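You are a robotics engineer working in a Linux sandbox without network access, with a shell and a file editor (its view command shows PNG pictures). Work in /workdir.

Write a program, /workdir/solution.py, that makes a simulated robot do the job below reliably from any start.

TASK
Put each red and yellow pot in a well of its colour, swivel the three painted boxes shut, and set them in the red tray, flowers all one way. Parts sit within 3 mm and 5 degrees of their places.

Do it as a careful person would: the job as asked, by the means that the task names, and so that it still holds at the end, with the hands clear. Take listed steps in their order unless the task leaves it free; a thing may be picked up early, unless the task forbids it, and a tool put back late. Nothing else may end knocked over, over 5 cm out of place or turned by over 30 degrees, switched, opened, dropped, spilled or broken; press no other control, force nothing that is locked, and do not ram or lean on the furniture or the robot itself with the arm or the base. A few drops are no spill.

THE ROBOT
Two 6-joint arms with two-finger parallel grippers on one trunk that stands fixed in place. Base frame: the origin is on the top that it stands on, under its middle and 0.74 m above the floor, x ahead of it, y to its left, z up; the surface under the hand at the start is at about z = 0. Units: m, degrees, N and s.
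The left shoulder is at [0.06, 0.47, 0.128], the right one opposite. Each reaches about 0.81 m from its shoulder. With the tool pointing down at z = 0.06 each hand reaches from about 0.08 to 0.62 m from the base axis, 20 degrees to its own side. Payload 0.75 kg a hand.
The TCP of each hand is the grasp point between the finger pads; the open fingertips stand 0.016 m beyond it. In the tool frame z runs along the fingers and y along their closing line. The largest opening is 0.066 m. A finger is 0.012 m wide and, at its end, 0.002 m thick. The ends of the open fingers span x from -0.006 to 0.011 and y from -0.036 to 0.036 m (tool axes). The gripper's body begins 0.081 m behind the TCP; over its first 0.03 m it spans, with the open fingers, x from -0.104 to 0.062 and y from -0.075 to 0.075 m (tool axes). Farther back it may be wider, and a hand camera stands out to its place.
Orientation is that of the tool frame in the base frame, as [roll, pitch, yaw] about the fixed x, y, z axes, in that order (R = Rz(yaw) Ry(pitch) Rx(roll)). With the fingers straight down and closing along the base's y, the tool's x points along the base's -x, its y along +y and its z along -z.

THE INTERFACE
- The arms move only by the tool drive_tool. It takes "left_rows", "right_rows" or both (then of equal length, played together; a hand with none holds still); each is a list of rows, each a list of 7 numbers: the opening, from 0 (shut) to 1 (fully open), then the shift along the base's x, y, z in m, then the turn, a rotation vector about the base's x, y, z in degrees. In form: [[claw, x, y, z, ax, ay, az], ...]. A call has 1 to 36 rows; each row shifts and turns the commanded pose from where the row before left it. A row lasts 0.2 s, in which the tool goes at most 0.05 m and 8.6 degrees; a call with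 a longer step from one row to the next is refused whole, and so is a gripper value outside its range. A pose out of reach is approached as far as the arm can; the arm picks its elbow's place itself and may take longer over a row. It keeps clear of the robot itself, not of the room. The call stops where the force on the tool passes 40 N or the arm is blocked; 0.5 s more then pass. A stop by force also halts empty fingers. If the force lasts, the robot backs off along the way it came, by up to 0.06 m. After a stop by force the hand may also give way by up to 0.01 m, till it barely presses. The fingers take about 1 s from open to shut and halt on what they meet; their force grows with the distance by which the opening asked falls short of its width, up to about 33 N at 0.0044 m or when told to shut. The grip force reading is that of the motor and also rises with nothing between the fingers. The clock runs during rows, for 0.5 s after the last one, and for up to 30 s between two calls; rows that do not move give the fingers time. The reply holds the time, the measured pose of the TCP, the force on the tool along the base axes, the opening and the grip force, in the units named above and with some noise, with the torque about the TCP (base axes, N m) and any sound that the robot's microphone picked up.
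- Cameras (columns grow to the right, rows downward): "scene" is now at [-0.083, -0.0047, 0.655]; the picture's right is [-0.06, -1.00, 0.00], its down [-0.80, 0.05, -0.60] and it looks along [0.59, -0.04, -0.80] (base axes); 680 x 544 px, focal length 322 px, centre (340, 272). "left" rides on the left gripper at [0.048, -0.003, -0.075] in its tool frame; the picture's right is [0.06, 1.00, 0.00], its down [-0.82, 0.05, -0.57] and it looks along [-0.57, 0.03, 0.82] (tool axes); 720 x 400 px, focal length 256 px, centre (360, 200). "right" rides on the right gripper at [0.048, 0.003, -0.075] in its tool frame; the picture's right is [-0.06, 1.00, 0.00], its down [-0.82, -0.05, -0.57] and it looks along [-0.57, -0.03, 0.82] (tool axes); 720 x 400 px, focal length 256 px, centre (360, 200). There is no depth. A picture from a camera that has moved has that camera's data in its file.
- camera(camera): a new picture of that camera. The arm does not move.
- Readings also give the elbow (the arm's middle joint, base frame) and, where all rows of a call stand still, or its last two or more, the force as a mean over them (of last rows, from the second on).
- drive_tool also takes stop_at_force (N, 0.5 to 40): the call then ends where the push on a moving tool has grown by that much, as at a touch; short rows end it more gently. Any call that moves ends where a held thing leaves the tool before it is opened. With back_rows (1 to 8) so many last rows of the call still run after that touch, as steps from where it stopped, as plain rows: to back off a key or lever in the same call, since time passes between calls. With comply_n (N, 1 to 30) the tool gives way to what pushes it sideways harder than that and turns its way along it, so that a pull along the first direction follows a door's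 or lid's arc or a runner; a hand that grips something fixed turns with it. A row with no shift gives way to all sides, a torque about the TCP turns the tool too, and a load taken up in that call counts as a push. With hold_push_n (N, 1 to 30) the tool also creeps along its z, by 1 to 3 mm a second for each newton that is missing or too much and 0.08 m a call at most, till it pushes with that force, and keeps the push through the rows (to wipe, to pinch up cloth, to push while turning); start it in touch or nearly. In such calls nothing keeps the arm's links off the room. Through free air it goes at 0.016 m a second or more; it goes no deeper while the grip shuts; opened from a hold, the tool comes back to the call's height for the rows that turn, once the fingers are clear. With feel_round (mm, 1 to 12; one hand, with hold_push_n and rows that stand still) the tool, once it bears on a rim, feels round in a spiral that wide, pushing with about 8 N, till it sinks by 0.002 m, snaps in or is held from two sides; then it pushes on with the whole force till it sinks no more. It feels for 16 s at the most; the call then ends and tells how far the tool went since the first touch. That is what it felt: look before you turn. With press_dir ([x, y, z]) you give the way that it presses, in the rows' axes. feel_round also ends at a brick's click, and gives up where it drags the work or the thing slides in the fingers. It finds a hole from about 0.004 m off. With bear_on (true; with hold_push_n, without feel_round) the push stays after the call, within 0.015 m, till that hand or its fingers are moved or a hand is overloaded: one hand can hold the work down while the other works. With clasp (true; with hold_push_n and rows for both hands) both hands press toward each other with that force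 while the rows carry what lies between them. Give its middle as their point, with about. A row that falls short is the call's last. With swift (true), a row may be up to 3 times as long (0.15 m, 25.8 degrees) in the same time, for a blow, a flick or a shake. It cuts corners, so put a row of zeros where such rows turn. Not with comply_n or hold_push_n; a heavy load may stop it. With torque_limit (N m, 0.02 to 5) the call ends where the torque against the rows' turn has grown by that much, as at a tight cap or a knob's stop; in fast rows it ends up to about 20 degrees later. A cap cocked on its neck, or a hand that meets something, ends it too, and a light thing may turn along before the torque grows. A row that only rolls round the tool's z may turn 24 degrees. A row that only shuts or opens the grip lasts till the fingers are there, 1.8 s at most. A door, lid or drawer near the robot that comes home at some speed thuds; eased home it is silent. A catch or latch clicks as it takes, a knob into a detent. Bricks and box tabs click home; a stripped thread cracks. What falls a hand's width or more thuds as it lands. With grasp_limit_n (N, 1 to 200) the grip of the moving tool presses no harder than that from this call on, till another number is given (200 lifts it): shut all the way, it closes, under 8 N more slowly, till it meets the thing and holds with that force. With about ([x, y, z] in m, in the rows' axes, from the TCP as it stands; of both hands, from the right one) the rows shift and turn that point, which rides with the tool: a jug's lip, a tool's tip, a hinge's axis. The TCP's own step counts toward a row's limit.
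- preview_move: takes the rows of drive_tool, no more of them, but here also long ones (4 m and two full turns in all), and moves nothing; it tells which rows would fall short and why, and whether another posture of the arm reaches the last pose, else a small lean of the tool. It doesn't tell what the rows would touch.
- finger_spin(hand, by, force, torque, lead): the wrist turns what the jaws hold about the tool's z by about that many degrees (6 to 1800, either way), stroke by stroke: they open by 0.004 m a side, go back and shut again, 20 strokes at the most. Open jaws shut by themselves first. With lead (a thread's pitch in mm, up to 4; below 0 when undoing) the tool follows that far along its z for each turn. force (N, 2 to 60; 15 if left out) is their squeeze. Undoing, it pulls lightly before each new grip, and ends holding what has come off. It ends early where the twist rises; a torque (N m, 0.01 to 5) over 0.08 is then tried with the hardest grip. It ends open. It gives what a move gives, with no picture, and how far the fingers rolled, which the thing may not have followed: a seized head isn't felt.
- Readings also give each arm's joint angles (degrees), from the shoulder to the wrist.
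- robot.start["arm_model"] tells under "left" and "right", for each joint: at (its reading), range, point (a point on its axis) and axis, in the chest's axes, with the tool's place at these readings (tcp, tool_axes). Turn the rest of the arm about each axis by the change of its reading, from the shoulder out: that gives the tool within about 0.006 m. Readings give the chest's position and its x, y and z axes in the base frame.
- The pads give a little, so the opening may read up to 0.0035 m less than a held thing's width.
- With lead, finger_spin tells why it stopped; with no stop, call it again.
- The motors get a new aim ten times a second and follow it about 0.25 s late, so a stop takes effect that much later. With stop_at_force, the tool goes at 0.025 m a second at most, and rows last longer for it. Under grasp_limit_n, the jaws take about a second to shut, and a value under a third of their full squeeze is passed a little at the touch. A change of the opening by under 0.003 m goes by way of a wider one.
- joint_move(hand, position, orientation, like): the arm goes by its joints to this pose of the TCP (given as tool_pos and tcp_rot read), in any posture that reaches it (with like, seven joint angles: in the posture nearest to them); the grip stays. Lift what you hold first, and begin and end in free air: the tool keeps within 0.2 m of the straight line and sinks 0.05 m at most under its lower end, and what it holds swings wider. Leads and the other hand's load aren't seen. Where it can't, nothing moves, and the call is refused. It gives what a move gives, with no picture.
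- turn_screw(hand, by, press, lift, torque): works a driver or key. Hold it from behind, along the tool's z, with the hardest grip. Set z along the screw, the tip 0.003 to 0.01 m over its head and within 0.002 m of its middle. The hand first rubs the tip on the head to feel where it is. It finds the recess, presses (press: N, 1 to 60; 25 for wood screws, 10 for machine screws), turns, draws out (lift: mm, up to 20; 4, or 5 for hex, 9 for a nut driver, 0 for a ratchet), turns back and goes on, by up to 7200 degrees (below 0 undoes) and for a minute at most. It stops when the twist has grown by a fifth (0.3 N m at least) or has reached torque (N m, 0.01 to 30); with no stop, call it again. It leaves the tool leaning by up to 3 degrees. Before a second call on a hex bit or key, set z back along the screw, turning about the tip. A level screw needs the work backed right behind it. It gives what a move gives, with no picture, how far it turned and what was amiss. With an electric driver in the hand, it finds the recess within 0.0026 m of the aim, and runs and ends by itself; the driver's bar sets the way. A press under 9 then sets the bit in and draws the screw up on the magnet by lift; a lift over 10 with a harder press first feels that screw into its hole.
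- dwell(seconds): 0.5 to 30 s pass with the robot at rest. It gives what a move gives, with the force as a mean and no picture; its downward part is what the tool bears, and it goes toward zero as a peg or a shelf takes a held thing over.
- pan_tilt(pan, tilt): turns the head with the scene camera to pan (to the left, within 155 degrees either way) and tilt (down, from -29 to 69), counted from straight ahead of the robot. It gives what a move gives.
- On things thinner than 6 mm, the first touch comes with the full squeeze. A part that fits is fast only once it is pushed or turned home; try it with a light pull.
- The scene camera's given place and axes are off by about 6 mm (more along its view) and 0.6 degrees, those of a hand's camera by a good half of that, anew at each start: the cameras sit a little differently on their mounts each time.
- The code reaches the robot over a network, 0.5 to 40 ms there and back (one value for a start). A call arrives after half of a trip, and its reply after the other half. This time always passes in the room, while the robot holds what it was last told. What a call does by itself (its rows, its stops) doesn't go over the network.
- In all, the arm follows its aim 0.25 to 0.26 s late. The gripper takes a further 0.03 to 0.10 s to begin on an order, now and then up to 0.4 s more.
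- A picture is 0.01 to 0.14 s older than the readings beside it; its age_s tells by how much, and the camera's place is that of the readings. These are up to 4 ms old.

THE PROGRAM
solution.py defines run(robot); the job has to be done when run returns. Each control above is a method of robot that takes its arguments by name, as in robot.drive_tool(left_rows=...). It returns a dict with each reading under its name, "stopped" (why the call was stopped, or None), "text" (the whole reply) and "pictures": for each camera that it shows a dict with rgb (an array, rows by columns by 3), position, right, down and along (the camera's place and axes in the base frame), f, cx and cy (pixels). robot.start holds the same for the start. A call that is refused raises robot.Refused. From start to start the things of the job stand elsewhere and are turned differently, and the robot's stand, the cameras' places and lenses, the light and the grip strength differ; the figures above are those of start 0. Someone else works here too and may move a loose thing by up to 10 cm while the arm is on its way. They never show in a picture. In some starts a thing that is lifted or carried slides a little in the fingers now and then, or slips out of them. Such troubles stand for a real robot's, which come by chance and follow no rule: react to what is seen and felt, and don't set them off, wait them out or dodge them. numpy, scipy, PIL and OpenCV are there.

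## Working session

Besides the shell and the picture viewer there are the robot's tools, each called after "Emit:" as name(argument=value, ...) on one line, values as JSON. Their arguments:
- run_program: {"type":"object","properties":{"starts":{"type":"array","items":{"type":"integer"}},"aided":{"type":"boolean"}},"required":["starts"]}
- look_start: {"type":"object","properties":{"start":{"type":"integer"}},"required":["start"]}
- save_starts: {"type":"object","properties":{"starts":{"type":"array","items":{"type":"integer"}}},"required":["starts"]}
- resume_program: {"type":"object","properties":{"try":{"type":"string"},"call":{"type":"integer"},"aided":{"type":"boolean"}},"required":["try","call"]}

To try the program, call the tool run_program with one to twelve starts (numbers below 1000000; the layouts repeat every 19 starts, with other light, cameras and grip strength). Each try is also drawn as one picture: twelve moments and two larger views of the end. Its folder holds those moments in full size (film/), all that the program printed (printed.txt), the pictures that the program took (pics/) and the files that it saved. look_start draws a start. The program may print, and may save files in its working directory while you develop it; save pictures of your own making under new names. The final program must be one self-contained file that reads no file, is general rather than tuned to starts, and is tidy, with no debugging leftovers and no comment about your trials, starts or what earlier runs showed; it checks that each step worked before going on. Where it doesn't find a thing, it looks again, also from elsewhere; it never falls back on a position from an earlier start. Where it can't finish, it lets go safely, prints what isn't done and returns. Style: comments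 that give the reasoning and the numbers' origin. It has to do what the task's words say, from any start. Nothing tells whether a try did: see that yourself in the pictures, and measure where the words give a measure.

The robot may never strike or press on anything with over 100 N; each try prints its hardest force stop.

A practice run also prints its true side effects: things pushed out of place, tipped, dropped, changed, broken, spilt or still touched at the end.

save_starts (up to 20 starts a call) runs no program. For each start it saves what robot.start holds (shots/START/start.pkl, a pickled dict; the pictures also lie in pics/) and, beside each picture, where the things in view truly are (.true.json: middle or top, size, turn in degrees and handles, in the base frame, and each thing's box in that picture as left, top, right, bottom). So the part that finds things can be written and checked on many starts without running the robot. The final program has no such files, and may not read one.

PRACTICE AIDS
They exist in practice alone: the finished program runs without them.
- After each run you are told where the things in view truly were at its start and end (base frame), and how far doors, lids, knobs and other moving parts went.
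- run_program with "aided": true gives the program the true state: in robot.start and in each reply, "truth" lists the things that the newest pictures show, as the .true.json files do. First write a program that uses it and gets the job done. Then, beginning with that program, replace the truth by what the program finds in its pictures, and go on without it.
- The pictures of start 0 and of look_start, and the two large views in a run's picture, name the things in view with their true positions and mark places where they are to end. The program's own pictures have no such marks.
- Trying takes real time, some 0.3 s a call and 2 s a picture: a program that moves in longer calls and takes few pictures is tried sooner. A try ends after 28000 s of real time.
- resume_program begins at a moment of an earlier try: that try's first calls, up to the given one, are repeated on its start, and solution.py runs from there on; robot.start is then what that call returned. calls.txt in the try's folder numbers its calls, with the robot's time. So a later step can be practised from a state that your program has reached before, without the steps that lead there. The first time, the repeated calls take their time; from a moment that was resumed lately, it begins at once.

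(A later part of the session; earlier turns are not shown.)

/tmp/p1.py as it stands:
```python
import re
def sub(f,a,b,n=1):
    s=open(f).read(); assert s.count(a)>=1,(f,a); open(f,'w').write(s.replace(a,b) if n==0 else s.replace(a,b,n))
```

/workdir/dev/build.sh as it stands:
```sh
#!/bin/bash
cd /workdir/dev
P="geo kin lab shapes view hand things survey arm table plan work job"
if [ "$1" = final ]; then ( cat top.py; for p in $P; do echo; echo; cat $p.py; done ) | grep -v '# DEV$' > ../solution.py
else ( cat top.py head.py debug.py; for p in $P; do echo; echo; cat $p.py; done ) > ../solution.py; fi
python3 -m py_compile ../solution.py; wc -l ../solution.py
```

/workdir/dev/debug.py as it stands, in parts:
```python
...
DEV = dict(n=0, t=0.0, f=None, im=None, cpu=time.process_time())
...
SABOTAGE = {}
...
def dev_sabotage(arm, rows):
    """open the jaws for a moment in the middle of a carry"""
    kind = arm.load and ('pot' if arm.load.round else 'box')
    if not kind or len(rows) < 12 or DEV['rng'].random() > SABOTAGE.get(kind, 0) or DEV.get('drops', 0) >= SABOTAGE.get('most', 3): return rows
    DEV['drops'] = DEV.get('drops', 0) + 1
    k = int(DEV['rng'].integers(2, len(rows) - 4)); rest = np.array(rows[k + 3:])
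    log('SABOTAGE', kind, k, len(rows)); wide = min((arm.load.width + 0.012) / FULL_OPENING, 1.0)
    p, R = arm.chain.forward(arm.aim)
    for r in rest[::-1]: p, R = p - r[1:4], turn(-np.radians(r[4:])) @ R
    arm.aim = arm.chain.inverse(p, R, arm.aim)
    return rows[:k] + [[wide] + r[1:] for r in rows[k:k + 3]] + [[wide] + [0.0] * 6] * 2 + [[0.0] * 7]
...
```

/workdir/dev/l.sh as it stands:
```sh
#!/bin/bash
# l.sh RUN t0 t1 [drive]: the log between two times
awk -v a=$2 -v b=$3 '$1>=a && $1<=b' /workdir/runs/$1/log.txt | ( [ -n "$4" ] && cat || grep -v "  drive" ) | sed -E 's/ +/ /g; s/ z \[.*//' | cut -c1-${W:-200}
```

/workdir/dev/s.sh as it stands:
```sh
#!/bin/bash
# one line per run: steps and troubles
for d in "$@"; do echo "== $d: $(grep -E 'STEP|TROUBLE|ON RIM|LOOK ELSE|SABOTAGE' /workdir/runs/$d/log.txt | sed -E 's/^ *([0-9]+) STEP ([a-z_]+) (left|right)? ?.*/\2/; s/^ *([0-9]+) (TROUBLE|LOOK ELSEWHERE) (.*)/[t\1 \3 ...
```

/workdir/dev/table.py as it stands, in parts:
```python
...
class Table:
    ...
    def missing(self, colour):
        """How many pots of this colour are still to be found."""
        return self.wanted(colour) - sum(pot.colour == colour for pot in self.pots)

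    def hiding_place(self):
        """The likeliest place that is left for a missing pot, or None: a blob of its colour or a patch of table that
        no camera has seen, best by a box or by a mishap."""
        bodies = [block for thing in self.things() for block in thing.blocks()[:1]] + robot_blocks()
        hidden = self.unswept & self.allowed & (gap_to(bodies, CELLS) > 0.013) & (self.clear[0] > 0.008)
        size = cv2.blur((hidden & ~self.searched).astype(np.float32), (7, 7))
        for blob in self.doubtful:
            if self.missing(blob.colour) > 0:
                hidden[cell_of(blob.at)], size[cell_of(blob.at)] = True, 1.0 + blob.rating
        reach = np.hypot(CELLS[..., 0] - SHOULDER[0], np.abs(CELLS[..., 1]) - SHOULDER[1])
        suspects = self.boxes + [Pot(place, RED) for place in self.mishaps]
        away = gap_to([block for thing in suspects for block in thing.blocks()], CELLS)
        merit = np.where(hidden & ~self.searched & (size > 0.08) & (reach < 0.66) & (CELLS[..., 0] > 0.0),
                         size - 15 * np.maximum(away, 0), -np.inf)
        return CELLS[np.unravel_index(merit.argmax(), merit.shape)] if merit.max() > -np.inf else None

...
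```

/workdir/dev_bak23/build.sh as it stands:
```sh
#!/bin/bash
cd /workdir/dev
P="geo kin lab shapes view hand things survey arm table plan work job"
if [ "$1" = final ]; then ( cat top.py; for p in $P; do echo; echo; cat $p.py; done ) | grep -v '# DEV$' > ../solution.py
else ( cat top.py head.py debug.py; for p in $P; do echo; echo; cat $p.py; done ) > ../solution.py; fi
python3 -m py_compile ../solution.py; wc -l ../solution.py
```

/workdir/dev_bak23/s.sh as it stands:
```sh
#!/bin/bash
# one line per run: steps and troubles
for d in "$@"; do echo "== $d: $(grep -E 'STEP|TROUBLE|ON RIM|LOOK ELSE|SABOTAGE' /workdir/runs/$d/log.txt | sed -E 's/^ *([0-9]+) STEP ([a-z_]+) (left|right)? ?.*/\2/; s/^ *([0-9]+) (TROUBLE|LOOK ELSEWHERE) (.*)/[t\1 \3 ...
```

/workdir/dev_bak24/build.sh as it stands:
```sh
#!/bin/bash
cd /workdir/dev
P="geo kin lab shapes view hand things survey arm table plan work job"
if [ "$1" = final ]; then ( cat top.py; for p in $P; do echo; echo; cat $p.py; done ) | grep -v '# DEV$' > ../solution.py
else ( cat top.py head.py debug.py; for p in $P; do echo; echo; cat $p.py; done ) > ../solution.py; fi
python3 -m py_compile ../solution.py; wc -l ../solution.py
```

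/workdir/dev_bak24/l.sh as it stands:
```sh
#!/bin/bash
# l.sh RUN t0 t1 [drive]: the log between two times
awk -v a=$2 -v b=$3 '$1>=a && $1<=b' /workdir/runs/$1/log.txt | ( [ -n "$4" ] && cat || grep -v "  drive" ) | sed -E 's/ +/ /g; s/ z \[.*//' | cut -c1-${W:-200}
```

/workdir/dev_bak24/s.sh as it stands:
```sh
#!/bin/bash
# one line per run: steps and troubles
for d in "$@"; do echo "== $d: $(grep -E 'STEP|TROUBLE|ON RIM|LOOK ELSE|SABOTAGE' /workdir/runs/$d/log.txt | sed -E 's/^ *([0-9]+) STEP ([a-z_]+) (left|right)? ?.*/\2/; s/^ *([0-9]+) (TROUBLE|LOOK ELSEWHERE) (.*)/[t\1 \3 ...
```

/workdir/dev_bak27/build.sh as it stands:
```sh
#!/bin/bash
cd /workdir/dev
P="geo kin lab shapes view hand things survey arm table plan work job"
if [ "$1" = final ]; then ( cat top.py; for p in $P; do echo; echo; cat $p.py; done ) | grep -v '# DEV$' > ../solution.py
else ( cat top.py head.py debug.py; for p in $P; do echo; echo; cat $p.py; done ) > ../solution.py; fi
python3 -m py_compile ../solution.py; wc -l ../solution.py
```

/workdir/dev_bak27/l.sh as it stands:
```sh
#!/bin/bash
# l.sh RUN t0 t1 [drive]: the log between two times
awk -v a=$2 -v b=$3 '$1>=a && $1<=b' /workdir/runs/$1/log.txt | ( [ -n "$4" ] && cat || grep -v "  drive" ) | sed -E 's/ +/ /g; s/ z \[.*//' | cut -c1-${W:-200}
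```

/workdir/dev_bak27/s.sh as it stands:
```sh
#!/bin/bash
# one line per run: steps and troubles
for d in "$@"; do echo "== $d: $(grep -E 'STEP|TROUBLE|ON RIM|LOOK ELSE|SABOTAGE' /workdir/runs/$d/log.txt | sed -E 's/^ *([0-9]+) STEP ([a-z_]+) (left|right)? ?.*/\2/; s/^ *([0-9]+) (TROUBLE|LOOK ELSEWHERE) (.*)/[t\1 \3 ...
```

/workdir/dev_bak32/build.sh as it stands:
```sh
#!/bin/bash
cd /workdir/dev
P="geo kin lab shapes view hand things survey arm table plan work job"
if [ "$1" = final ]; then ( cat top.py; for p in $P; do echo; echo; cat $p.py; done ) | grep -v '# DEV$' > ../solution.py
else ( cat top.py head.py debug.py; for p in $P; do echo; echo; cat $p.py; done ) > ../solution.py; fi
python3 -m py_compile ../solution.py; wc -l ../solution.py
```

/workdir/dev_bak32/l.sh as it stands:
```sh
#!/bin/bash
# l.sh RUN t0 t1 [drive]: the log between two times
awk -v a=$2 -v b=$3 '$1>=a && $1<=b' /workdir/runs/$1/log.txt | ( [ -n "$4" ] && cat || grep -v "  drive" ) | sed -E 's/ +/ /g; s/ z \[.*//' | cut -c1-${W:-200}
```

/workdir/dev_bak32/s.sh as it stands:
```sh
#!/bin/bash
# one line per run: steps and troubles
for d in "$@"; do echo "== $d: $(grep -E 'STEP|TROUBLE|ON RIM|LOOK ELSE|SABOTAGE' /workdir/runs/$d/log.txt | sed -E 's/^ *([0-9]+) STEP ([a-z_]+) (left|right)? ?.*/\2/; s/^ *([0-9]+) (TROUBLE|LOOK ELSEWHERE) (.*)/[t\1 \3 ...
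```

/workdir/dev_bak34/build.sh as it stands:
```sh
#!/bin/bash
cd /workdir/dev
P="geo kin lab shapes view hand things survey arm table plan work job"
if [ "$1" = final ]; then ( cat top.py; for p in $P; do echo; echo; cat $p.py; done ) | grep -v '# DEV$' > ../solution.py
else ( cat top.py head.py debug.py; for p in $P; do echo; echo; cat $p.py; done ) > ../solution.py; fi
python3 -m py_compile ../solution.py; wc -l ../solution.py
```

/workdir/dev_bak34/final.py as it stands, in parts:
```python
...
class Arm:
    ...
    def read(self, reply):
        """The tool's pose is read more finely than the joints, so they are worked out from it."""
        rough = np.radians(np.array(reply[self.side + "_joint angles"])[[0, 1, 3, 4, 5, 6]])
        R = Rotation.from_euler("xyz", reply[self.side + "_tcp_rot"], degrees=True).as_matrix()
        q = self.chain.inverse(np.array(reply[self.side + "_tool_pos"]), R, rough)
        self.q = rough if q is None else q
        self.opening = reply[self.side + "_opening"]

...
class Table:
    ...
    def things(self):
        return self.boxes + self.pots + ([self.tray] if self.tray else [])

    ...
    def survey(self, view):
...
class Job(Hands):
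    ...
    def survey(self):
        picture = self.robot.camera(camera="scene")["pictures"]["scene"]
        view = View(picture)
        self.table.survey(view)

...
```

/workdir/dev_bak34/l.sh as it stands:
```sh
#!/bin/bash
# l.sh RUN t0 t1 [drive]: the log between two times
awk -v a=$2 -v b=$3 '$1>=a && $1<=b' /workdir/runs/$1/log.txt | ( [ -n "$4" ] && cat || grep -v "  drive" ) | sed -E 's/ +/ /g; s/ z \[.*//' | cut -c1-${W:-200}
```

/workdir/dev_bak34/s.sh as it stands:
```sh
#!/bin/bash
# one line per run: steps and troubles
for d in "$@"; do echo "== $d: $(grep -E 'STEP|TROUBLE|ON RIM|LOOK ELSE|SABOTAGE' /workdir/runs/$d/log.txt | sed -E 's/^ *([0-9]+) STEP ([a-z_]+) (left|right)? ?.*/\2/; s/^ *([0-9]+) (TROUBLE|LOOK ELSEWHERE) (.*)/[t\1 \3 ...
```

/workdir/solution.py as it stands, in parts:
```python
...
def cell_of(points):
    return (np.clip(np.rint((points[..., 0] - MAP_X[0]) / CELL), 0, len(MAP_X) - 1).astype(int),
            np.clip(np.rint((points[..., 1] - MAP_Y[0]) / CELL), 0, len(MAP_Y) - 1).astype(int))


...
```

```bash
cd /workdir/runs; cat > /tmp/mos.py <<'EOF'
import sys, cv2, numpy as np, glob
ims = []
for a in sys.argv[1:]:
    run, ns = a.split(':')
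    for n in ns.split(','):
        p = glob.glob(f'/workdir/runs/{run}/pics/{int(n):03d}_*.png')[0]; im = cv2.imread(p)
        im = im[90:400, 60:620] if 'scene' in p else im
        im = cv2.resize(im, (432, 240), interpolation=cv2.INTER_AREA); cv2.putText(im, run[-4:] + ' ' + n, (2, 14), 0, 0.5, (255, 0, 255)); ims.append(im)
while len(ims) % 3: ims.append(np.zeros_like(ims[0]))
cv2.imwrite('/workdir/v/a.png', np.vstack([np.hstack(ims[i:i + 3]) for i in range(0, len(ims), 3)]))
EOF
python3 /tmp/mos.py 035_start4000:20,23,25,52,55,58,82,84,87,161,165,185; sed -n '20,26p;52,58p;82,88p;161,189p' 035_start4000/calls.txt | tr '\n' ';'
```

```text
20 46.7 s camera;21 53.8 s drive_tool;22 53.8 s camera;23 55.6 s drive_tool;24 55.6 s camera;25 56.8 s drive_tool;26 58.1 s drive_tool;52 109.8 s camera;53 111.0 s drive_tool;54 111.9 s drive_tool;55 116.8 s drive_tool;56 116.8 s camera;57 118.5 s drive_tool;58 118.5 s camera;82 155.5 s camera;83 156.7 s drive_tool;84 157.8 s drive_tool;85 159.4 s drive_tool;86 160.5 s drive_tool;87 161.4 s drive_tool;88 162.9 s drive_tool;161 282.5 s camera;162 287.6 s drive_tool;163 287.6 s camera;164 289.9 s drive_tool;165 289.9 s camera;166 291.5 s drive_tool;167 293.4 s drive_tool;168 300.6 s drive_tool;169 302.1 s drive_tool;170 302.2 s camera;171 305.8 s drive_tool;172 305.8 s camera;173 313.7 s drive_tool;174 313.7 s camera;175 315.6 s drive_tool;176 315.6 s camera;177 316.8 s drive_tool;178 318.4 s drive_tool;179 318.4 s camera;180 320.1 s drive_tool;181 322.5 s drive_tool;182 322.5 s camera;183 324.0 s drive_tool;184 325.5 s drive_tool;185 326.4 s drive_tool;186 328.1 s drive_tool;187 333.1 s drive_tool;188 333.1 s camera;189 338.7 s drive_tool;
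```

View /workdir/v/a.png

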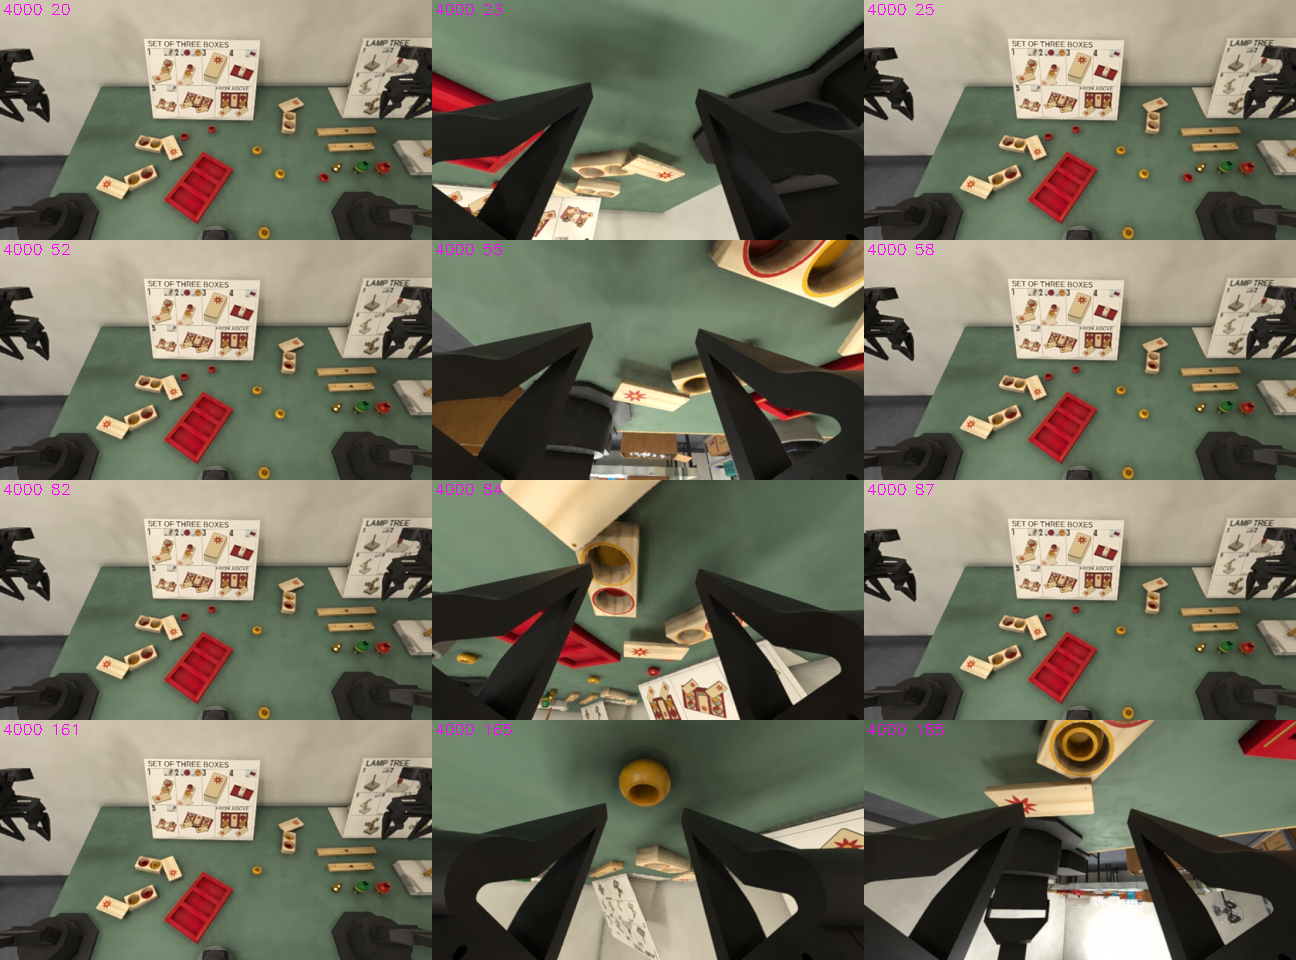

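```bash
cd /workdir/dev; ./build.sh
```

```text
2545 ../solution.py
```

Emit:
run_program(starts=[4000,4002,4009])

```text
start 4000: the program ran to its end; ended at 575 s after 329 calls; force stops 0; side effects: none; picture: runs/036_start4000/film.png
truly, at the start (base frame, m): red gift tray middle [0.191, 0.051, 0.008], turned -34.0 degrees; painted pine box middle [0.213, 0.252, 0.013], turned -61.0 degrees; yellow pot middle [0.323, -0.157, 0.009], turned 157.0 degrees; red pot middle [0.389, 0.12, 0.009], turned -174.0 degrees; painted pine box middle [0.35, 0.246, 0.013], turned 76.0 degrees; yellow pot middle [0.227, -0.226, 0.009], turned 13.0 degrees; red pot middle [0.425, 0.013, 0.009], turned -86.0 degrees; painted pine box middle [0.455, -0.301, 0.013], turned 166.0 degrees; yellow pot middle [0.036, -0.144, 0.009], turned -86.0 degrees; red pot middle [0.213, -0.375, 0.009], turned 129.0 degrees; painted swivel lid middle [0.326, 0.16, 0.03], turned to 130.0 degrees (shut 0.0, open 135.0); gift set leaflet middle [0.579, 0.048, 0.133], turned -92.0 degrees; painted swivel lid middle [0.173, 0.331, 0.03], turned to 130.0 degrees (shut 0.0, open 135.0); painted swivel lid middle [0.54, -0.326, 0.03], turned to 130.0 degrees (shut 0.0, open 135.0); brass top nut middle [0.248, -0.43, 0.023], turned -90.0 degrees
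truly, at the end (base frame, m): red gift tray middle [0.191, 0.051, 0.008], turned -34.0 degrees; painted pine box middle [0.248, 0.012, 0.017], turned -124.0 degrees; painted pine box middle [0.135, 0.087, 0.017], turned -124.0 degrees; painted pine box middle [0.192, 0.052, 0.017], turned -124.0 degrees; green bead middle [0.243, -0.505, 0.028], turned -90.0 degrees; brass top nut middle [0.248, -0.43, 0.023], turned -90.0 degrees; short lamp arm middle [0.338, -0.515, 0.012], turned -88.0 degrees; red bead middle [0.243, -0.585, 0.02], turned -90.0 degrees; long lamp arm middle [0.413, -0.525, 0.012], turned -88.0 degrees; marble lamp base middle [0.288, -0.75, 0.084], turned -90.0 degrees
truly, parts that move: painted swivel lid turns from 0 (shut) to 135 (open) degrees: 130 at the start, 130 to 130 on the way, 130 at the end; painted swivel lid turns from 0 (shut) to 135 (open) degrees: 130 at the start, 130 to 130.1 on the way, 130.1 at the end; painted swivel lid turns from 0 (shut) to 135 (open) degrees: 130 at the start, 130 to 130 on the way, 130 at the end; painted swivel lid turns from 0 (shut) to 135 (open) degrees: 130 at the start, -0 to 130.1 on the way, -0 at the end; painted swivel lid turns from 0 (shut) to 135 (open) degrees: 130.5 at the start, 130.5 to 130.5 on the way, 130.5 at the end; painted swivel lid turns from 0 (shut) to 135 (open) degrees: -0 at the start, -0 to -0 on the way, -0 at the end; painted swivel lid turns from 0 (shut) to 135 (open) degrees: 130.1 at the start, 130.1 to 130.1 on the way, 130.1 at the end; painted swivel lid turns from 0 (shut) to 135 (open) degrees: 130.1 at the start, 130.1 to 130.1 on the way, 130.1 at the end
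Done.

start 4002: the program ran to its end; ended at 708 s after 309 calls; force stops 0; side effects: none; picture: runs/036_start4002/film.png
truly, at the start (base frame, m): red gift tray middle [0.329, 0.022, 0.008], turned -85.0 degrees; painted pine box middle [0.153, 0.19, 0.013], turned 11.0 degrees; yellow pot middle [0.454, -0.135, 0.009], turned 40.0 degrees; red pot middle [0.159, 0.1, 0.009], turned 129.0 degrees; painted pine box middle [0.378, 0.265, 0.013], turned 139.0 degrees; yellow pot middle [0.451, -0.043, 0.009], turned 152.0 degrees; red pot middle [0.189, -0.125, 0.009], turned -168.0 degrees; painted pine box middle [0.618, -0.23, 0.013], turned 139.0 degrees; yellow pot middle [0.445, -0.292, 0.009], turned 18.0 degrees; red pot middle [0.169, -0.338, 0.009], turned -34.0 degrees; painted swivel lid middle [0.443, 0.206, 0.03], turned to 130.0 degrees (shut 0.0, open 135.0); brass top nut middle [0.298, -0.38, 0.023], turned -90.0 degrees; green bead middle [0.293, -0.455, 0.028], turned -90.0 degrees; gift set leaflet middle [0.615, 0.143, 0.133], turned -95.0 degrees; short lamp arm middle [0.388, -0.465, 0.012], turned -88.0 degrees; painted swivel lid middle [0.066, 0.176, 0.03], turned to 130.0 degrees (shut 0.0, open 135.0)
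truly, at the end (base frame, m): red gift tray middle [0.329, 0.021, 0.008], turned -84.0 degrees; painted pine box middle [0.321, 0.09, 0.017], turned -174.0 degrees; painted pine box middle [0.329, 0.02, 0.017], turned -174.0 degrees; painted pine box middle [0.334, -0.046, 0.017], turned -174.0 degrees; green bead middle [0.293, -0.455, 0.028], turned -90.0 degrees; red bead middle [0.293, -0.535, 0.02], turned -90.0 degrees; brass top nut middle [0.298, -0.38, 0.023], turned -90.0 degrees; short lamp arm middle [0.388, -0.465, 0.012], turned -88.0 degrees; long lamp arm middle [0.463, -0.475, 0.012], turned -88.0 degrees; marble lamp base middle [0.338, -0.7, 0.084], turned -90.0 degrees; painted swivel lid middle [0.321, 0.09, 0.034], turned to 0.0 degrees (shut 0.0, open 135.0)
truly, parts that move: painted swivel lid turns from 0 (shut) to 135 (open) degrees: 130 at the start, 130 to 130 on the way, 130 at the end; painted swivel lid turns from 0 (shut) to 135 (open) degrees: 130 at the start, 130 to 130 on the way, 130 at the end; painted swivel lid turns from 0 (shut) to 135 (open) degrees: 130 at the start, -0 to 130 on the way, 0 at the end; painted swivel lid turns from 0 (shut) to 135 (open) degrees: 130 at the start, 130 to 130 on the way, 130 at the end; painted swivel lid turns from 0 (shut) to 135 (open) degrees: 130 at the start, 130 to 130 on the way, 130 at the end; painted swivel lid turns from 0 (shut) to 135 (open) degrees: 130 at the start, 130 to 130 on the way, 130 at the end; painted swivel lid turns from 0 (shut) to 135 (open) degrees: -0 at the start, -0 to -0 on the way, 0 at the end; painted swivel lid turns from 0 (shut) to 135 (open) degrees: -0 at the start, -0 to -0 on the way, -0 at the end
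Setback: the red pot is not where it was
Done.

start 4009: the program ran to its end; ended at 502 s after 275 calls; force stops 0; side effects: none; picture: runs/036_start4009/film.png
truly, at the start (base frame, m): red gift tray middle [0.321, -0.085, 0.008], turned -119.0 degrees; painted pine box middle [0.268, 0.161, 0.013], turned -129.0 degrees; yellow pot middle [0.116, 0.043, 0.009], turned 46.0 degrees; red pot middle [0.509, -0.279, 0.009], turned -60.0 degrees; painted pine box middle [0.476, 0.279, 0.013], turned -54.0 degrees; yellow pot middle [0.136, -0.166, 0.009], turned 91.0 degrees; red pot middle [0.478, -0.083, 0.009], turned 12.0 degrees; painted pine box middle [0.424, -0.309, 0.013], turned -97.0 degrees; yellow pot middle [0.199, -0.25, 0.009], turned 160.0 degrees; red pot middle [0.342, -0.298, 0.009], turned -63.0 degrees; painted swivel lid middle [0.326, 0.228, 0.03], turned to 130.0 degrees (shut 0.0, open 135.0); painted swivel lid middle [0.436, -0.222, 0.03], turned to 130.0 degrees (shut 0.0, open 135.0); gift set leaflet middle [0.621, -0.007, 0.133], turned -89.0 degrees; painted swivel lid middle [0.426, 0.352, 0.03], turned to 130.0 degrees (shut 0.0, open 135.0); brass top nut middle [0.298, -0.43, 0.023], turned -90.0 degrees; green bead middle [0.293, -0.505, 0.028], turned -90.0 degrees
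truly, at the end (base frame, m): red gift tray middle [0.321, -0.086, 0.008], turned -119.0 degrees; painted pine box middle [0.354, -0.028, 0.017], turned 151.0 degrees; painted pine box middle [0.289, -0.144, 0.017], turned 151.0 degrees; painted pine box middle [0.322, -0.085, 0.017], turned 151.0 degrees; green bead middle [0.293, -0.505, 0.028], turned -90.0 degrees; brass top nut middle [0.298, -0.43, 0.023], turned -90.0 degrees; red bead middle [0.293, -0.585, 0.02], turned -90.0 degrees; short lamp arm middle [0.388, -0.515, 0.012], turned -88.0 degrees; long lamp arm middle [0.463, -0.525, 0.012], turned -88.0 degrees; marble lamp base middle [0.338, -0.75, 0.084], turned -90.0 degrees; painted swivel lid middle [0.289, -0.144, 0.034], turned to 0.0 degrees (shut 0.0, open 135.0)
truly, parts that move: painted swivel lid turns from 0 (shut) to 135 (open) degrees: 130 at the start, 130 to 130 on the way, 130 at the end; painted swivel lid turns from 0 (shut) to 135 (open) degrees: 130 at the start, 130 to 130 on the way, 130 at the end; painted swivel lid turns from 0 (shut) to 135 (open) degrees: 130 at the start, 130 to 130 on the way, 130 at the end; painted swivel lid turns from 0 (shut) to 135 (open) degrees: 130 at the start, -0 to 130 on the way, 0 at the end; painted swivel lid turns from 0 (shut) to 135 (open) degrees: 130 at the start, 130 to 130 on the way, 130 at the end; painted swivel lid turns from 0 (shut) to 135 (open) degrees: 130 at the start, 130 to 130 on the way, 130 at the end; painted swivel lid turns from 0 (shut) to 135 (open) degrees: 130 at the start, 130 to 130 on the way, 130 at the end; painted swivel lid turns from 0 (shut) to 135 (open) degrees: 2 at the start, 0.3 to 2 on the way, 0.3 at the end
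Setback: the red pot is not where it was
Done.
```

```bash
cd /workdir/runs; ../dev/s.sh 036*; grep -E "SURVEY|STEP|blob" 036_start4000/log.txt | head -24 | cut -c1-330
```

```text
== 036_start4000: calibrate calibrate fill fill fill fill fill fill shut carry_aside shut shut seat look_over seat RIM426 look_over seat RIM493 RIM505 RIM517 RIM530 RIM541 look_over 
== 036_start4002: calibrate calibrate fill fill fill [t177 the red pot is not where it was ] fill fill fill fill shut shut carry_aside shut seat look_over seat RIM595 RIM608 RIM616 look_over seat look_over 
== 036_start4009: calibrate calibrate fill [t44 the red pot is not where it was ] fill fill fill fill fill fill shut shut shut seat look_over seat look_over carry_aside seat look_over 
    9 SURVEY #1 cpu 2 b(346,245,76,l129|0.92 0.62) b(211,248,-60,l129|0.95 0.57) b(448,-293,165,l132|0.88 0.61) r(213,-367|1.00 0.79) r(383,122|0.95 0.71) r(419,16|0.91 0.77) y(39,-140|1.00 0.99) y(227,-220|1.00 0.92) y(322,-152|0.97 0.88) t(188,52,57|0.00 0.00)
    9 STEP calibrate left
   23 SURVEY #4 cpu 6 b(211,249,-60,l127|0.96 0.60) b(347,243,78,l126|0.93 0.61) b(449,-293,165,l132|0.88 0.64) r(213,-367|1.00 0.79) r(384,122|0.96 0.76) r(419,16|0.91 0.77) y(39,-140|1.00 1.00) y(227,-220|1.00 0.92) y(322,-152|0.99 0.88) t(188,52,57|0.00 0.00)
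   23 STEP calibrate right
   38 SURVEY #7 cpu 9 b(210,249,-59,l127|0.96 0.60) b(346,243,77,l127|0.93 0.61) b(449,-293,166,l131|0.89 0.63) r(213,-367|1.00 0.79) r(383,122|0.95 0.74) r(419,16|0.91 0.76) y(39,-140|1.00 0.99) y(227,-220|1.00 0.94) y(322,-152|0.96 0.88) t(188,52,57|0.00 0.00)
   38 STEP fill right red pot (213,-367)->(427,-288) merit 2.44 grip x0 z8 yaw 75 lean 0 open 48
   68 SURVEY #14 cpu 13 b(210,249,-60,l127|0.96 0.59) b(347,243,78,l126|0.93 0.62) b(450,-293,166,l130R|0.90 0.61) r(385,122|0.95 0.76) r(419,16|0.91 0.77) y(39,-140|1.00 0.99) y(227,-220|1.00 0.93) y(322,-152|0.97 0.86) t(188,52,57|0.00 0.00)
   68 STEP fill right yellow pot (227,-220)->(472,-299) merit 2.42 grip x0 z8 yaw 60 lean 0 open 48
   96 SURVEY #21 cpu 17 b(210,249,-59,l127|0.96 0.59) b(347,243,78,l126|0.93 0.63) b(449,-293,166,l130RY|0.92 0.59) r(384,122|0.95 0.77) r(419,17|0.91 0.77) y(39,-140|1.00 0.99) y(322,-152|1.00 0.86) t(188,52,57|0.00 0.00)
   96 STEP fill left red pot (384,122)->(222,229) merit 2.00 grip x0 z8 yaw 315 lean 0 open 48
  123 SURVEY #28 cpu 21 b(210,250,-60,l126R|0.97 0.61) b(347,243,77,l127|0.93 0.63) b(449,-293,166,l130RY|0.92 0.59) r(419,16|0.91 0.88) y(39,-140|1.00 0.99) y(322,-152|0.99 0.86) t(188,52,57|0.00 0.00)
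  123 STEP fill left red pot (419,16)->(352,266) merit 1.73 grip x0 z8 yaw 315 lean 12 open 48
  154 SURVEY #35 cpu 25 b(347,243,78,l126R|0.94 0.64) b(211,249,-60,l127R|0.97 0.60) b(449,-293,166,l130RY|0.92 0.59) y(39,-140|1.00 0.99) y(322,-152|0.98 0.88) t(188,52,57|0.00 0.00)
  154 STEP fill left yellow pot (39,-140)->(342,221) merit 1.50 grip x0 z8 yaw 255 lean 12 open 48
  199 SURVEY #42 cpu 28 b(346,247,73,l128RY|0.96 0.62) b(211,249,-60,l127R|0.97 0.59) b(449,-293,166,l130RY|0.93 0.60) y(322,-152|0.96 0.88) t(188,52,57|0.00 0.00)
  199 STEP fill left yellow pot (322,-152)->(199,269) merit 1.24 grip x0 z8 yaw 300 lean 34 open 48
  247 SURVEY #49 cpu 31 b(210,248,-60,l127RY|0.98 0.65) b(346,246,73,l128RY|0.96 0.62) b(449,-293,166,l130RY|0.93 0.60) t(188,52,57|0.00 0.00)
  247 STEP shut [ 449.1 -293.1] right 0.43 0.26
  269 SURVEY #53 cpu 35 b(210,248,-60,l127RY|0.97 0.65) b(346,246,73,l128RY|0.96 0.63) b(453,-285,145,l0RYS|0.98 0.98) t(188,52,57|0.00 0.00)
  269 STEP carry_aside left box (210,248)->(180,256) merit 1.87 grip x-14 z18 yaw 0 lean 0 open 63
  294 SURVEY #58 cpu 38 b(181,254,-119,l131RY|1.00 0.73) b(346,247,73,l128RY|0.96 0.60) b(453,-285,145,l0RYS|0.98 0.98) t(188,52,57|0.00 0.00)
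  294 STEP shut [346.  246.7] left -0.66 0.0
  317 SURVEY #62 cpu 41 b(181,254,-119,l131RY|1.00 0.73) b(361,246,51,l0RYS|0.97 0.96) b(453,-285,145,l0RYS|0.97 0.97) t(188,52,57|0.00 0.00)
  317 STEP shut [180.8 254.4] left -1.06 0.0
```

```bash
cd /workdir/runs; cat > /tmp/sv.py <<'EOF'
import sys, glob, json, cv2, numpy as np
ns = {}; exec(open('/workdir/dev_bak34/final.py').read(), ns)
def load(p):
    d = json.load(open(p[:-3] + 'json')); d['rgb'] = cv2.imread(p)[..., ::-1].copy(); return d
t = ns['Table']()
for p in sorted(glob.glob(f'/workdir/runs/{sys.argv[1]}/pics/*_scene.png'))[1:int(sys.argv[2])]:
    t.survey(ns['View'](load(p)))
    print(p[-13:], ' '.join('%s(%.0f,%.0f|%.2f %.2f)' % (x.name[0], *x.at[:2] * 1000, getattr(x, 'rating', 0), getattr(x, 'share', 0)) for x in t.things()), ' ?', ' '.join('%s(%.0f,%.0f|%.2f %.2f)' % (x.name[0], *x.at[:2] * 1000, x.rating, x.share) for x in t.doubtful))
EOF
python3 /tmp/sv.py 035_start4000 9; ../dev/l.sh 036_start4000 470 565 | grep -v hold | cut -c1-150
```

```text
005_scene.png b(211,249|0.96 0.62) b(346,244|0.93 0.66) b(448,-294|0.89 0.63) r(213,-367|1.00 0.81) r(384,122|0.96 0.71) r(419,16|0.93 0.76) y(227,-220|1.00 0.94) y(39,-140|1.00 0.97) y(322,-152|0.97 0.89) t(188,52|0.00 0.00)  ? r(252,-590|0.70 0.58) r(263,-610|0.37 0.00) r(236,-560|0.32 0.00) y(247,-422|0.75 0.47) y(232,-558|0.45 0.18)
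013_scene.png b(210,250|0.95 0.60) b(347,243|0.93 0.62) b(446,-293|0.89 0.63) r(213,-367|1.00 0.81) r(384,122|0.94 0.71) r(419,16|0.91 0.76) y(227,-220|1.00 0.94) y(39,-140|1.00 0.99) y(322,-152|0.97 0.89) t(188,52|0.00 0.00)  ? r(251,-590|0.69 0.62) r(270,-607|0.35 0.00) r(237,-564|0.31 0.00) y(247,-421|0.75 0.46) y(232,-558|0.50 0.19)
020_scene.png b(347,243|0.93 0.63) b(212,247|0.95 0.60) b(446,-293|0.89 0.64) r(213,-367|1.00 0.81) r(383,122|0.96 0.85) y(227,-220|1.00 0.94) y(39,-140|1.00 0.99) y(322,-152|0.97 0.90) t(188,52|0.00 0.00)  ? r(419,17|0.91 0.72) r(252,-590|0.69 0.56) r(260,-607|0.44 0.10) r(239,-565|0.36 0.00) y(247,-421|0.75 0.46) y(245,-498|0.54 0.26) y(231,-558|0.45 0.16)
025_scene.png b(209,250|0.97 0.61) b(347,243|0.93 0.63) b(448,-293|0.90 0.63) r(213,-367|1.00 0.81) r(383,122|0.96 0.79) r(420,16|0.93 0.73) y(227,-220|1.00 0.94) y(39,-140|1.00 0.99) y(322,-152|0.97 0.90) t(188,52|0.00 0.00)  ? r(251,-590|0.69 0.58) r(237,-564|0.36 0.08) r(270,-607|0.35 0.00) y(247,-421|0.75 0.50) y(231,-558|0.45 0.15)
052_scene.png b(209,250|0.96 0.61) b(347,243|0.93 0.62) b(449,-293|0.92 0.63) r(384,122|0.96 0.68) y(227,-220|1.00 0.96) y(39,-140|1.00 0.97) y(322,-152|0.97 0.89) t(188,52|0.00 0.00)  ? r(419,17|0.92 0.69) r(251,-590|0.71 0.59) r(269,-608|0.35 0.00) r(237,-568|0.31 0.00) y(247,-421|0.75 0.47) y(241,-568|0.51 0.26)
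058_scene.png b(209,250|0.97 0.61) b(347,243|0.93 0.62) b(449,-293|0.92 0.63) r(383,122|0.96 0.85) r(419,17|0.93 0.72) y(227,-220|1.00 0.93) y(39,-140|1.00 0.99) y(322,-152|0.97 0.90) t(188,52|0.00 0.00)  ? r(251,-590|0.71 0.60) r(260,-607|0.48 0.09) y(247,-421|0.75 0.45) y(233,-557|0.45 0.20)
082_scene.png b(210,250|0.96 0.61) b(449,-293|0.93 0.61) b(347,243|0.93 0.61) r(383,122|0.96 0.78) y(39,-140|1.00 0.99) y(322,-152|0.97 0.89) t(188,52|0.00 0.00)  ? r(419,17|0.91 0.70) r(251,-590|0.69 0.58) r(239,-569|0.38 0.08) y(247,-422|0.75 0.50) y(233,-558|0.45 0.20)
087_scene.png b(209,250|0.97 0.60) b(449,-293|0.94 0.62) b(347,243|0.93 0.64) r(384,122|0.96 0.71) r(419,17|0.92 0.73) y(39,-140|1.00 0.97) y(322,-152|0.97 0.90) t(188,52|0.00 0.00)  ? r(251,-590|0.69 0.59) y(246,-421|0.75 0.49) y(232,-558|0.50 0.18)
 471 fit #91 box share 0.91 n 96 [363.1 247.1 51.4 0.1 -0.1 0.1 -0.1 0.2 0.2 0.3]
 472 gripped box 0.0468 [ 0. 1.1 -0. ] [-14. 0. 13.9]
 472 travel left [119.9 67.5 67.7] yaw 57 room 0.016
 481 fit #92 tray share 0.70 n 108 [189.7 49.1 55.8 0. 0.1 -0.1 -0.2 0.5 0.4 0. ]
 481 offset [-1.4 -3.4 -0.2] -1.0
 483 fit #93 tray share 0.62 n 31 [190.1 51.2 55.7 0. -0.1 -0. 0.2 0.4 0.3 0.1]
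 493 dip [-0. 1. -0.1 -0.2 -0.5 -0.1] 1.7
 493 dipped [ 1.7 2. 11.4]
 493 corners [11.3 11.9 11.6 11. ]
 493 ON RIM
 496 fit #95 tray share 0.46 n 33 [190. 50.7 55.6 0. -0.2 -0.1 0.2 0.3 0.3 0.1]
 505 dip [-0. 0.7 -0.3 -0.3 0.3 0.1] 1.3
 505 dipped [-0.2 0.6 11.3]
 505 corners [11.3 11.8 12.3 11.7]
 505 ON RIM
 508 fit #97 tray share 0.59 n 37 [190.4 50.5 55.6 0. 0.1 -0. 0.1 0.4 0.3 0.1]
 517 dip [-0. 1. -0.4 0.1 0.2 -0.3] 1.6
 517 dipped [ 2. 1.1 11.8]
 517 corners [11.6 12.2 12.8 12.2]
 517 ON RIM
 520 fit #99 tray share 0.57 n 31 [190.4 50.7 55.5 0. 0.2 -0. 0.1 0.4 0.3 0.2]
 530 dip [-0. 0.9 -0.4 0. 0.5 0. ] 1.5
 530 dipped [-0.2 0.8 12.1]
 530 corners [11.5 12. 13. 12.6]
 530 ON RIM
 533 fit #101 tray share 0.64 n 46 [190.1 50.8 55.7 0. 0.3 0.1 0.1 0.3 0.2 0.1]
 541 dip [-0.1 0.8 -0.5 0. 0.6 -0. ] 1.3
 541 dipped [ 0.1 1.9 12.1]
 541 corners [11.4 11.8 12.7 12.2]
 541 ON RIM
 544 fit #103 tray share 0.49 n 28 [190.2 50.9 55.6 0. 0. -0.1 0.1 0.4 0.3 0.2]
 554 dip [-0. 1.8 -0.1 0. -0.1 -0.1] 1.7
 554 dipped [-1. -1.9 5. ]
 555 lowered [-0.3 -1.8 1.3]
 555 corners [-0.7 1.5 3.2 1. ]
 558 travel left [260. 470. 250.] yaw -0 room 0.016
 563 SURVEY #105 cpu 59 b(193,52,-124,l-0RYST|0.98 0.97) b(250,14,-124,l-0RYST|1.00 0.86) b(136,89,-124,l0RYS|0.97 0.95) t(193,52,56|0.00 0.00)
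 563 STEP look_over left 
 563 travel left [202.9 66.6 130. ] yaw -124 room 0.016
```

```bash
cd /workdir/dev; cat > /tmp/blobs.py <<'EOF'
# ratings of doubtful blobs that are not pots, over the first surveys of many runs
import sys, glob, json, cv2, pickle, numpy as np
ns = {}; exec(open('/workdir/dev_bak34/final.py').read(), ns)
out = []
for run in sorted(glob.glob('/workdir/runs/0[23][3-7]_start*'))[::2]:
    ps = sorted(glob.glob(run + '/pics/*_scene.png'))
    if len(ps) < 8 or '034' in run: continue
    d = json.load(open(ps[2][:-3] + 'json')); d['rgb'] = cv2.imread(ps[2])[..., ::-1].copy()
    v = ns['View'](d); t = ns['Table'](); t.survey(v)
    print(run[-13:], len(t.pots), ' '.join('%s(%.0f,%.0f|%.2f %.2f)' % (x.name[0], *x.at[:2] * 1000, x.rating, x.share) for x in t.doubtful if x.rating > 0.72), flush=True)
EOF
python3 /tmp/blobs.py 2>&1 | cut -c1-150
```

```text
023_start1012 6 y(305,-444|0.74 0.31)
023_start1014 6 y(290,-385|0.80 0.47)
023_start1016 5 y(284,-277|0.85 0.47)
023_start1018 6 y(287,-439|0.76 0.58)
023_start1021 6 y(298,-390|0.79 0.58)
023_start1023 6 y(304,-439|0.85 0.55)
024_start1026 6 y(303,-426|0.80 0.59)
024_start1029 6 y(309,-383|0.79 0.50)
024_start1037 6 y(287,-417|0.80 0.54)
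024_start1039 6 y(287,-433|0.80 0.57)
024_start1041 6 y(239,-336|0.85 0.47)
025_start1013 6 y(252,-439|0.84 0.42)
027_start2001 6 y(250,-433|0.83 0.57)
027_start2003 5 y(305,-323|0.83 0.45)
027_start2005 6 y(262,-431|0.85 0.55)
027_start2007 6 y(299,-374|0.80 0.42)
027_start2009 6 y(310,-385|0.77 0.36)
027_start2011 6 y(303,-444|0.82 0.43)
033_start3001 6 y(252,-437|0.87 0.53)
033_start3003 6 y(246,-338|0.81 0.44)
033_start3005 6 y(307,-385|0.84 0.55)
033_start3007 6 y(294,-444|0.79 0.45)
033_start3009 6 y(289,-388|0.76 0.58)
033_start3011 5 y(293,-272|0.85 0.51)
035_start4000 5 r(384,122|0.94 0.69) y(247,-421|0.75 0.46)
035_start4002 6 y(300,-376|0.81 0.57)
035_start4004 6 y(297,-379|0.81 0.55)
035_start4006 6 y(296,-429|0.79 0.58)
035_start4008 6 y(244,-440|0.80 0.57)
035_start4010 6 y(246,-334|0.83 0.50)
036_start4000 6 r(251,-589|0.74 0.62) y(247,-421|0.75 0.45)
036_start4009 6 y(288,-421|0.76 0.59)
```

```bash
cd /workdir/dev; python3 - <<'EOF'
exec(open('/tmp/p1.py').read())
sub('table.py', '''        for blob in self.doubtful:
            if self.missing(blob.colour) > 0:
                hidden[cell_of(blob.at)], size[cell_of(blob.at)] = True, 1.0 + blob.rating
''', '''        for blob in self.doubtful:
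            if self.missing(blob.colour) > 0:       # one that outrates the lamp's nut and beads comes first
                hidden[cell_of(blob.at)], size[cell_of(blob.at)] = True, blob.rating + (8 if blob.rating > 0.88 else 1)
''')
sub('debug.py', "k = int(DEV['rng'].integers(2, len(rows) - 4))", "k = int(DEV['rng'].integers(int(len(rows) * SABOTAGE.get('from', 0)) or 2, len(rows) - 4))")
sub('debug.py', "if not kind or len(rows) < 12 or", "if not kind or len(rows) < 12 or (SABOTAGE.get('shut') and not arm.load.shut if kind == 'box' else False) or")
EOF
./build.sh; cat >> ../solution.py <<'EOF'
SABOTAGE.update({'box': 0.6, 'most': 3, 'from': 0.45, 'shut': True})
EOF
python3 -m py_compile ../solution.py; sed -n '/^def dev_sabotage/,/^OFFSET/p' ../solution.py | head -5
```

```text
2545 ../solution.py
def dev_sabotage(arm, rows):
    """open the jaws for a moment in the middle of a carry"""
    kind = arm.load and ('pot' if arm.load.round else 'box')
    if not kind or len(rows) < 12 or (SABOTAGE.get('shut') and not arm.load.shut if kind == 'box' else False) or DEV['rng'].random() > SABOTAGE.get(kind, 0) or DEV.get('drops', 0) >= SABOTAGE.get('most', 3): return rows
    DEV['drops'] = DEV.get('drops', 0) + 1
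```

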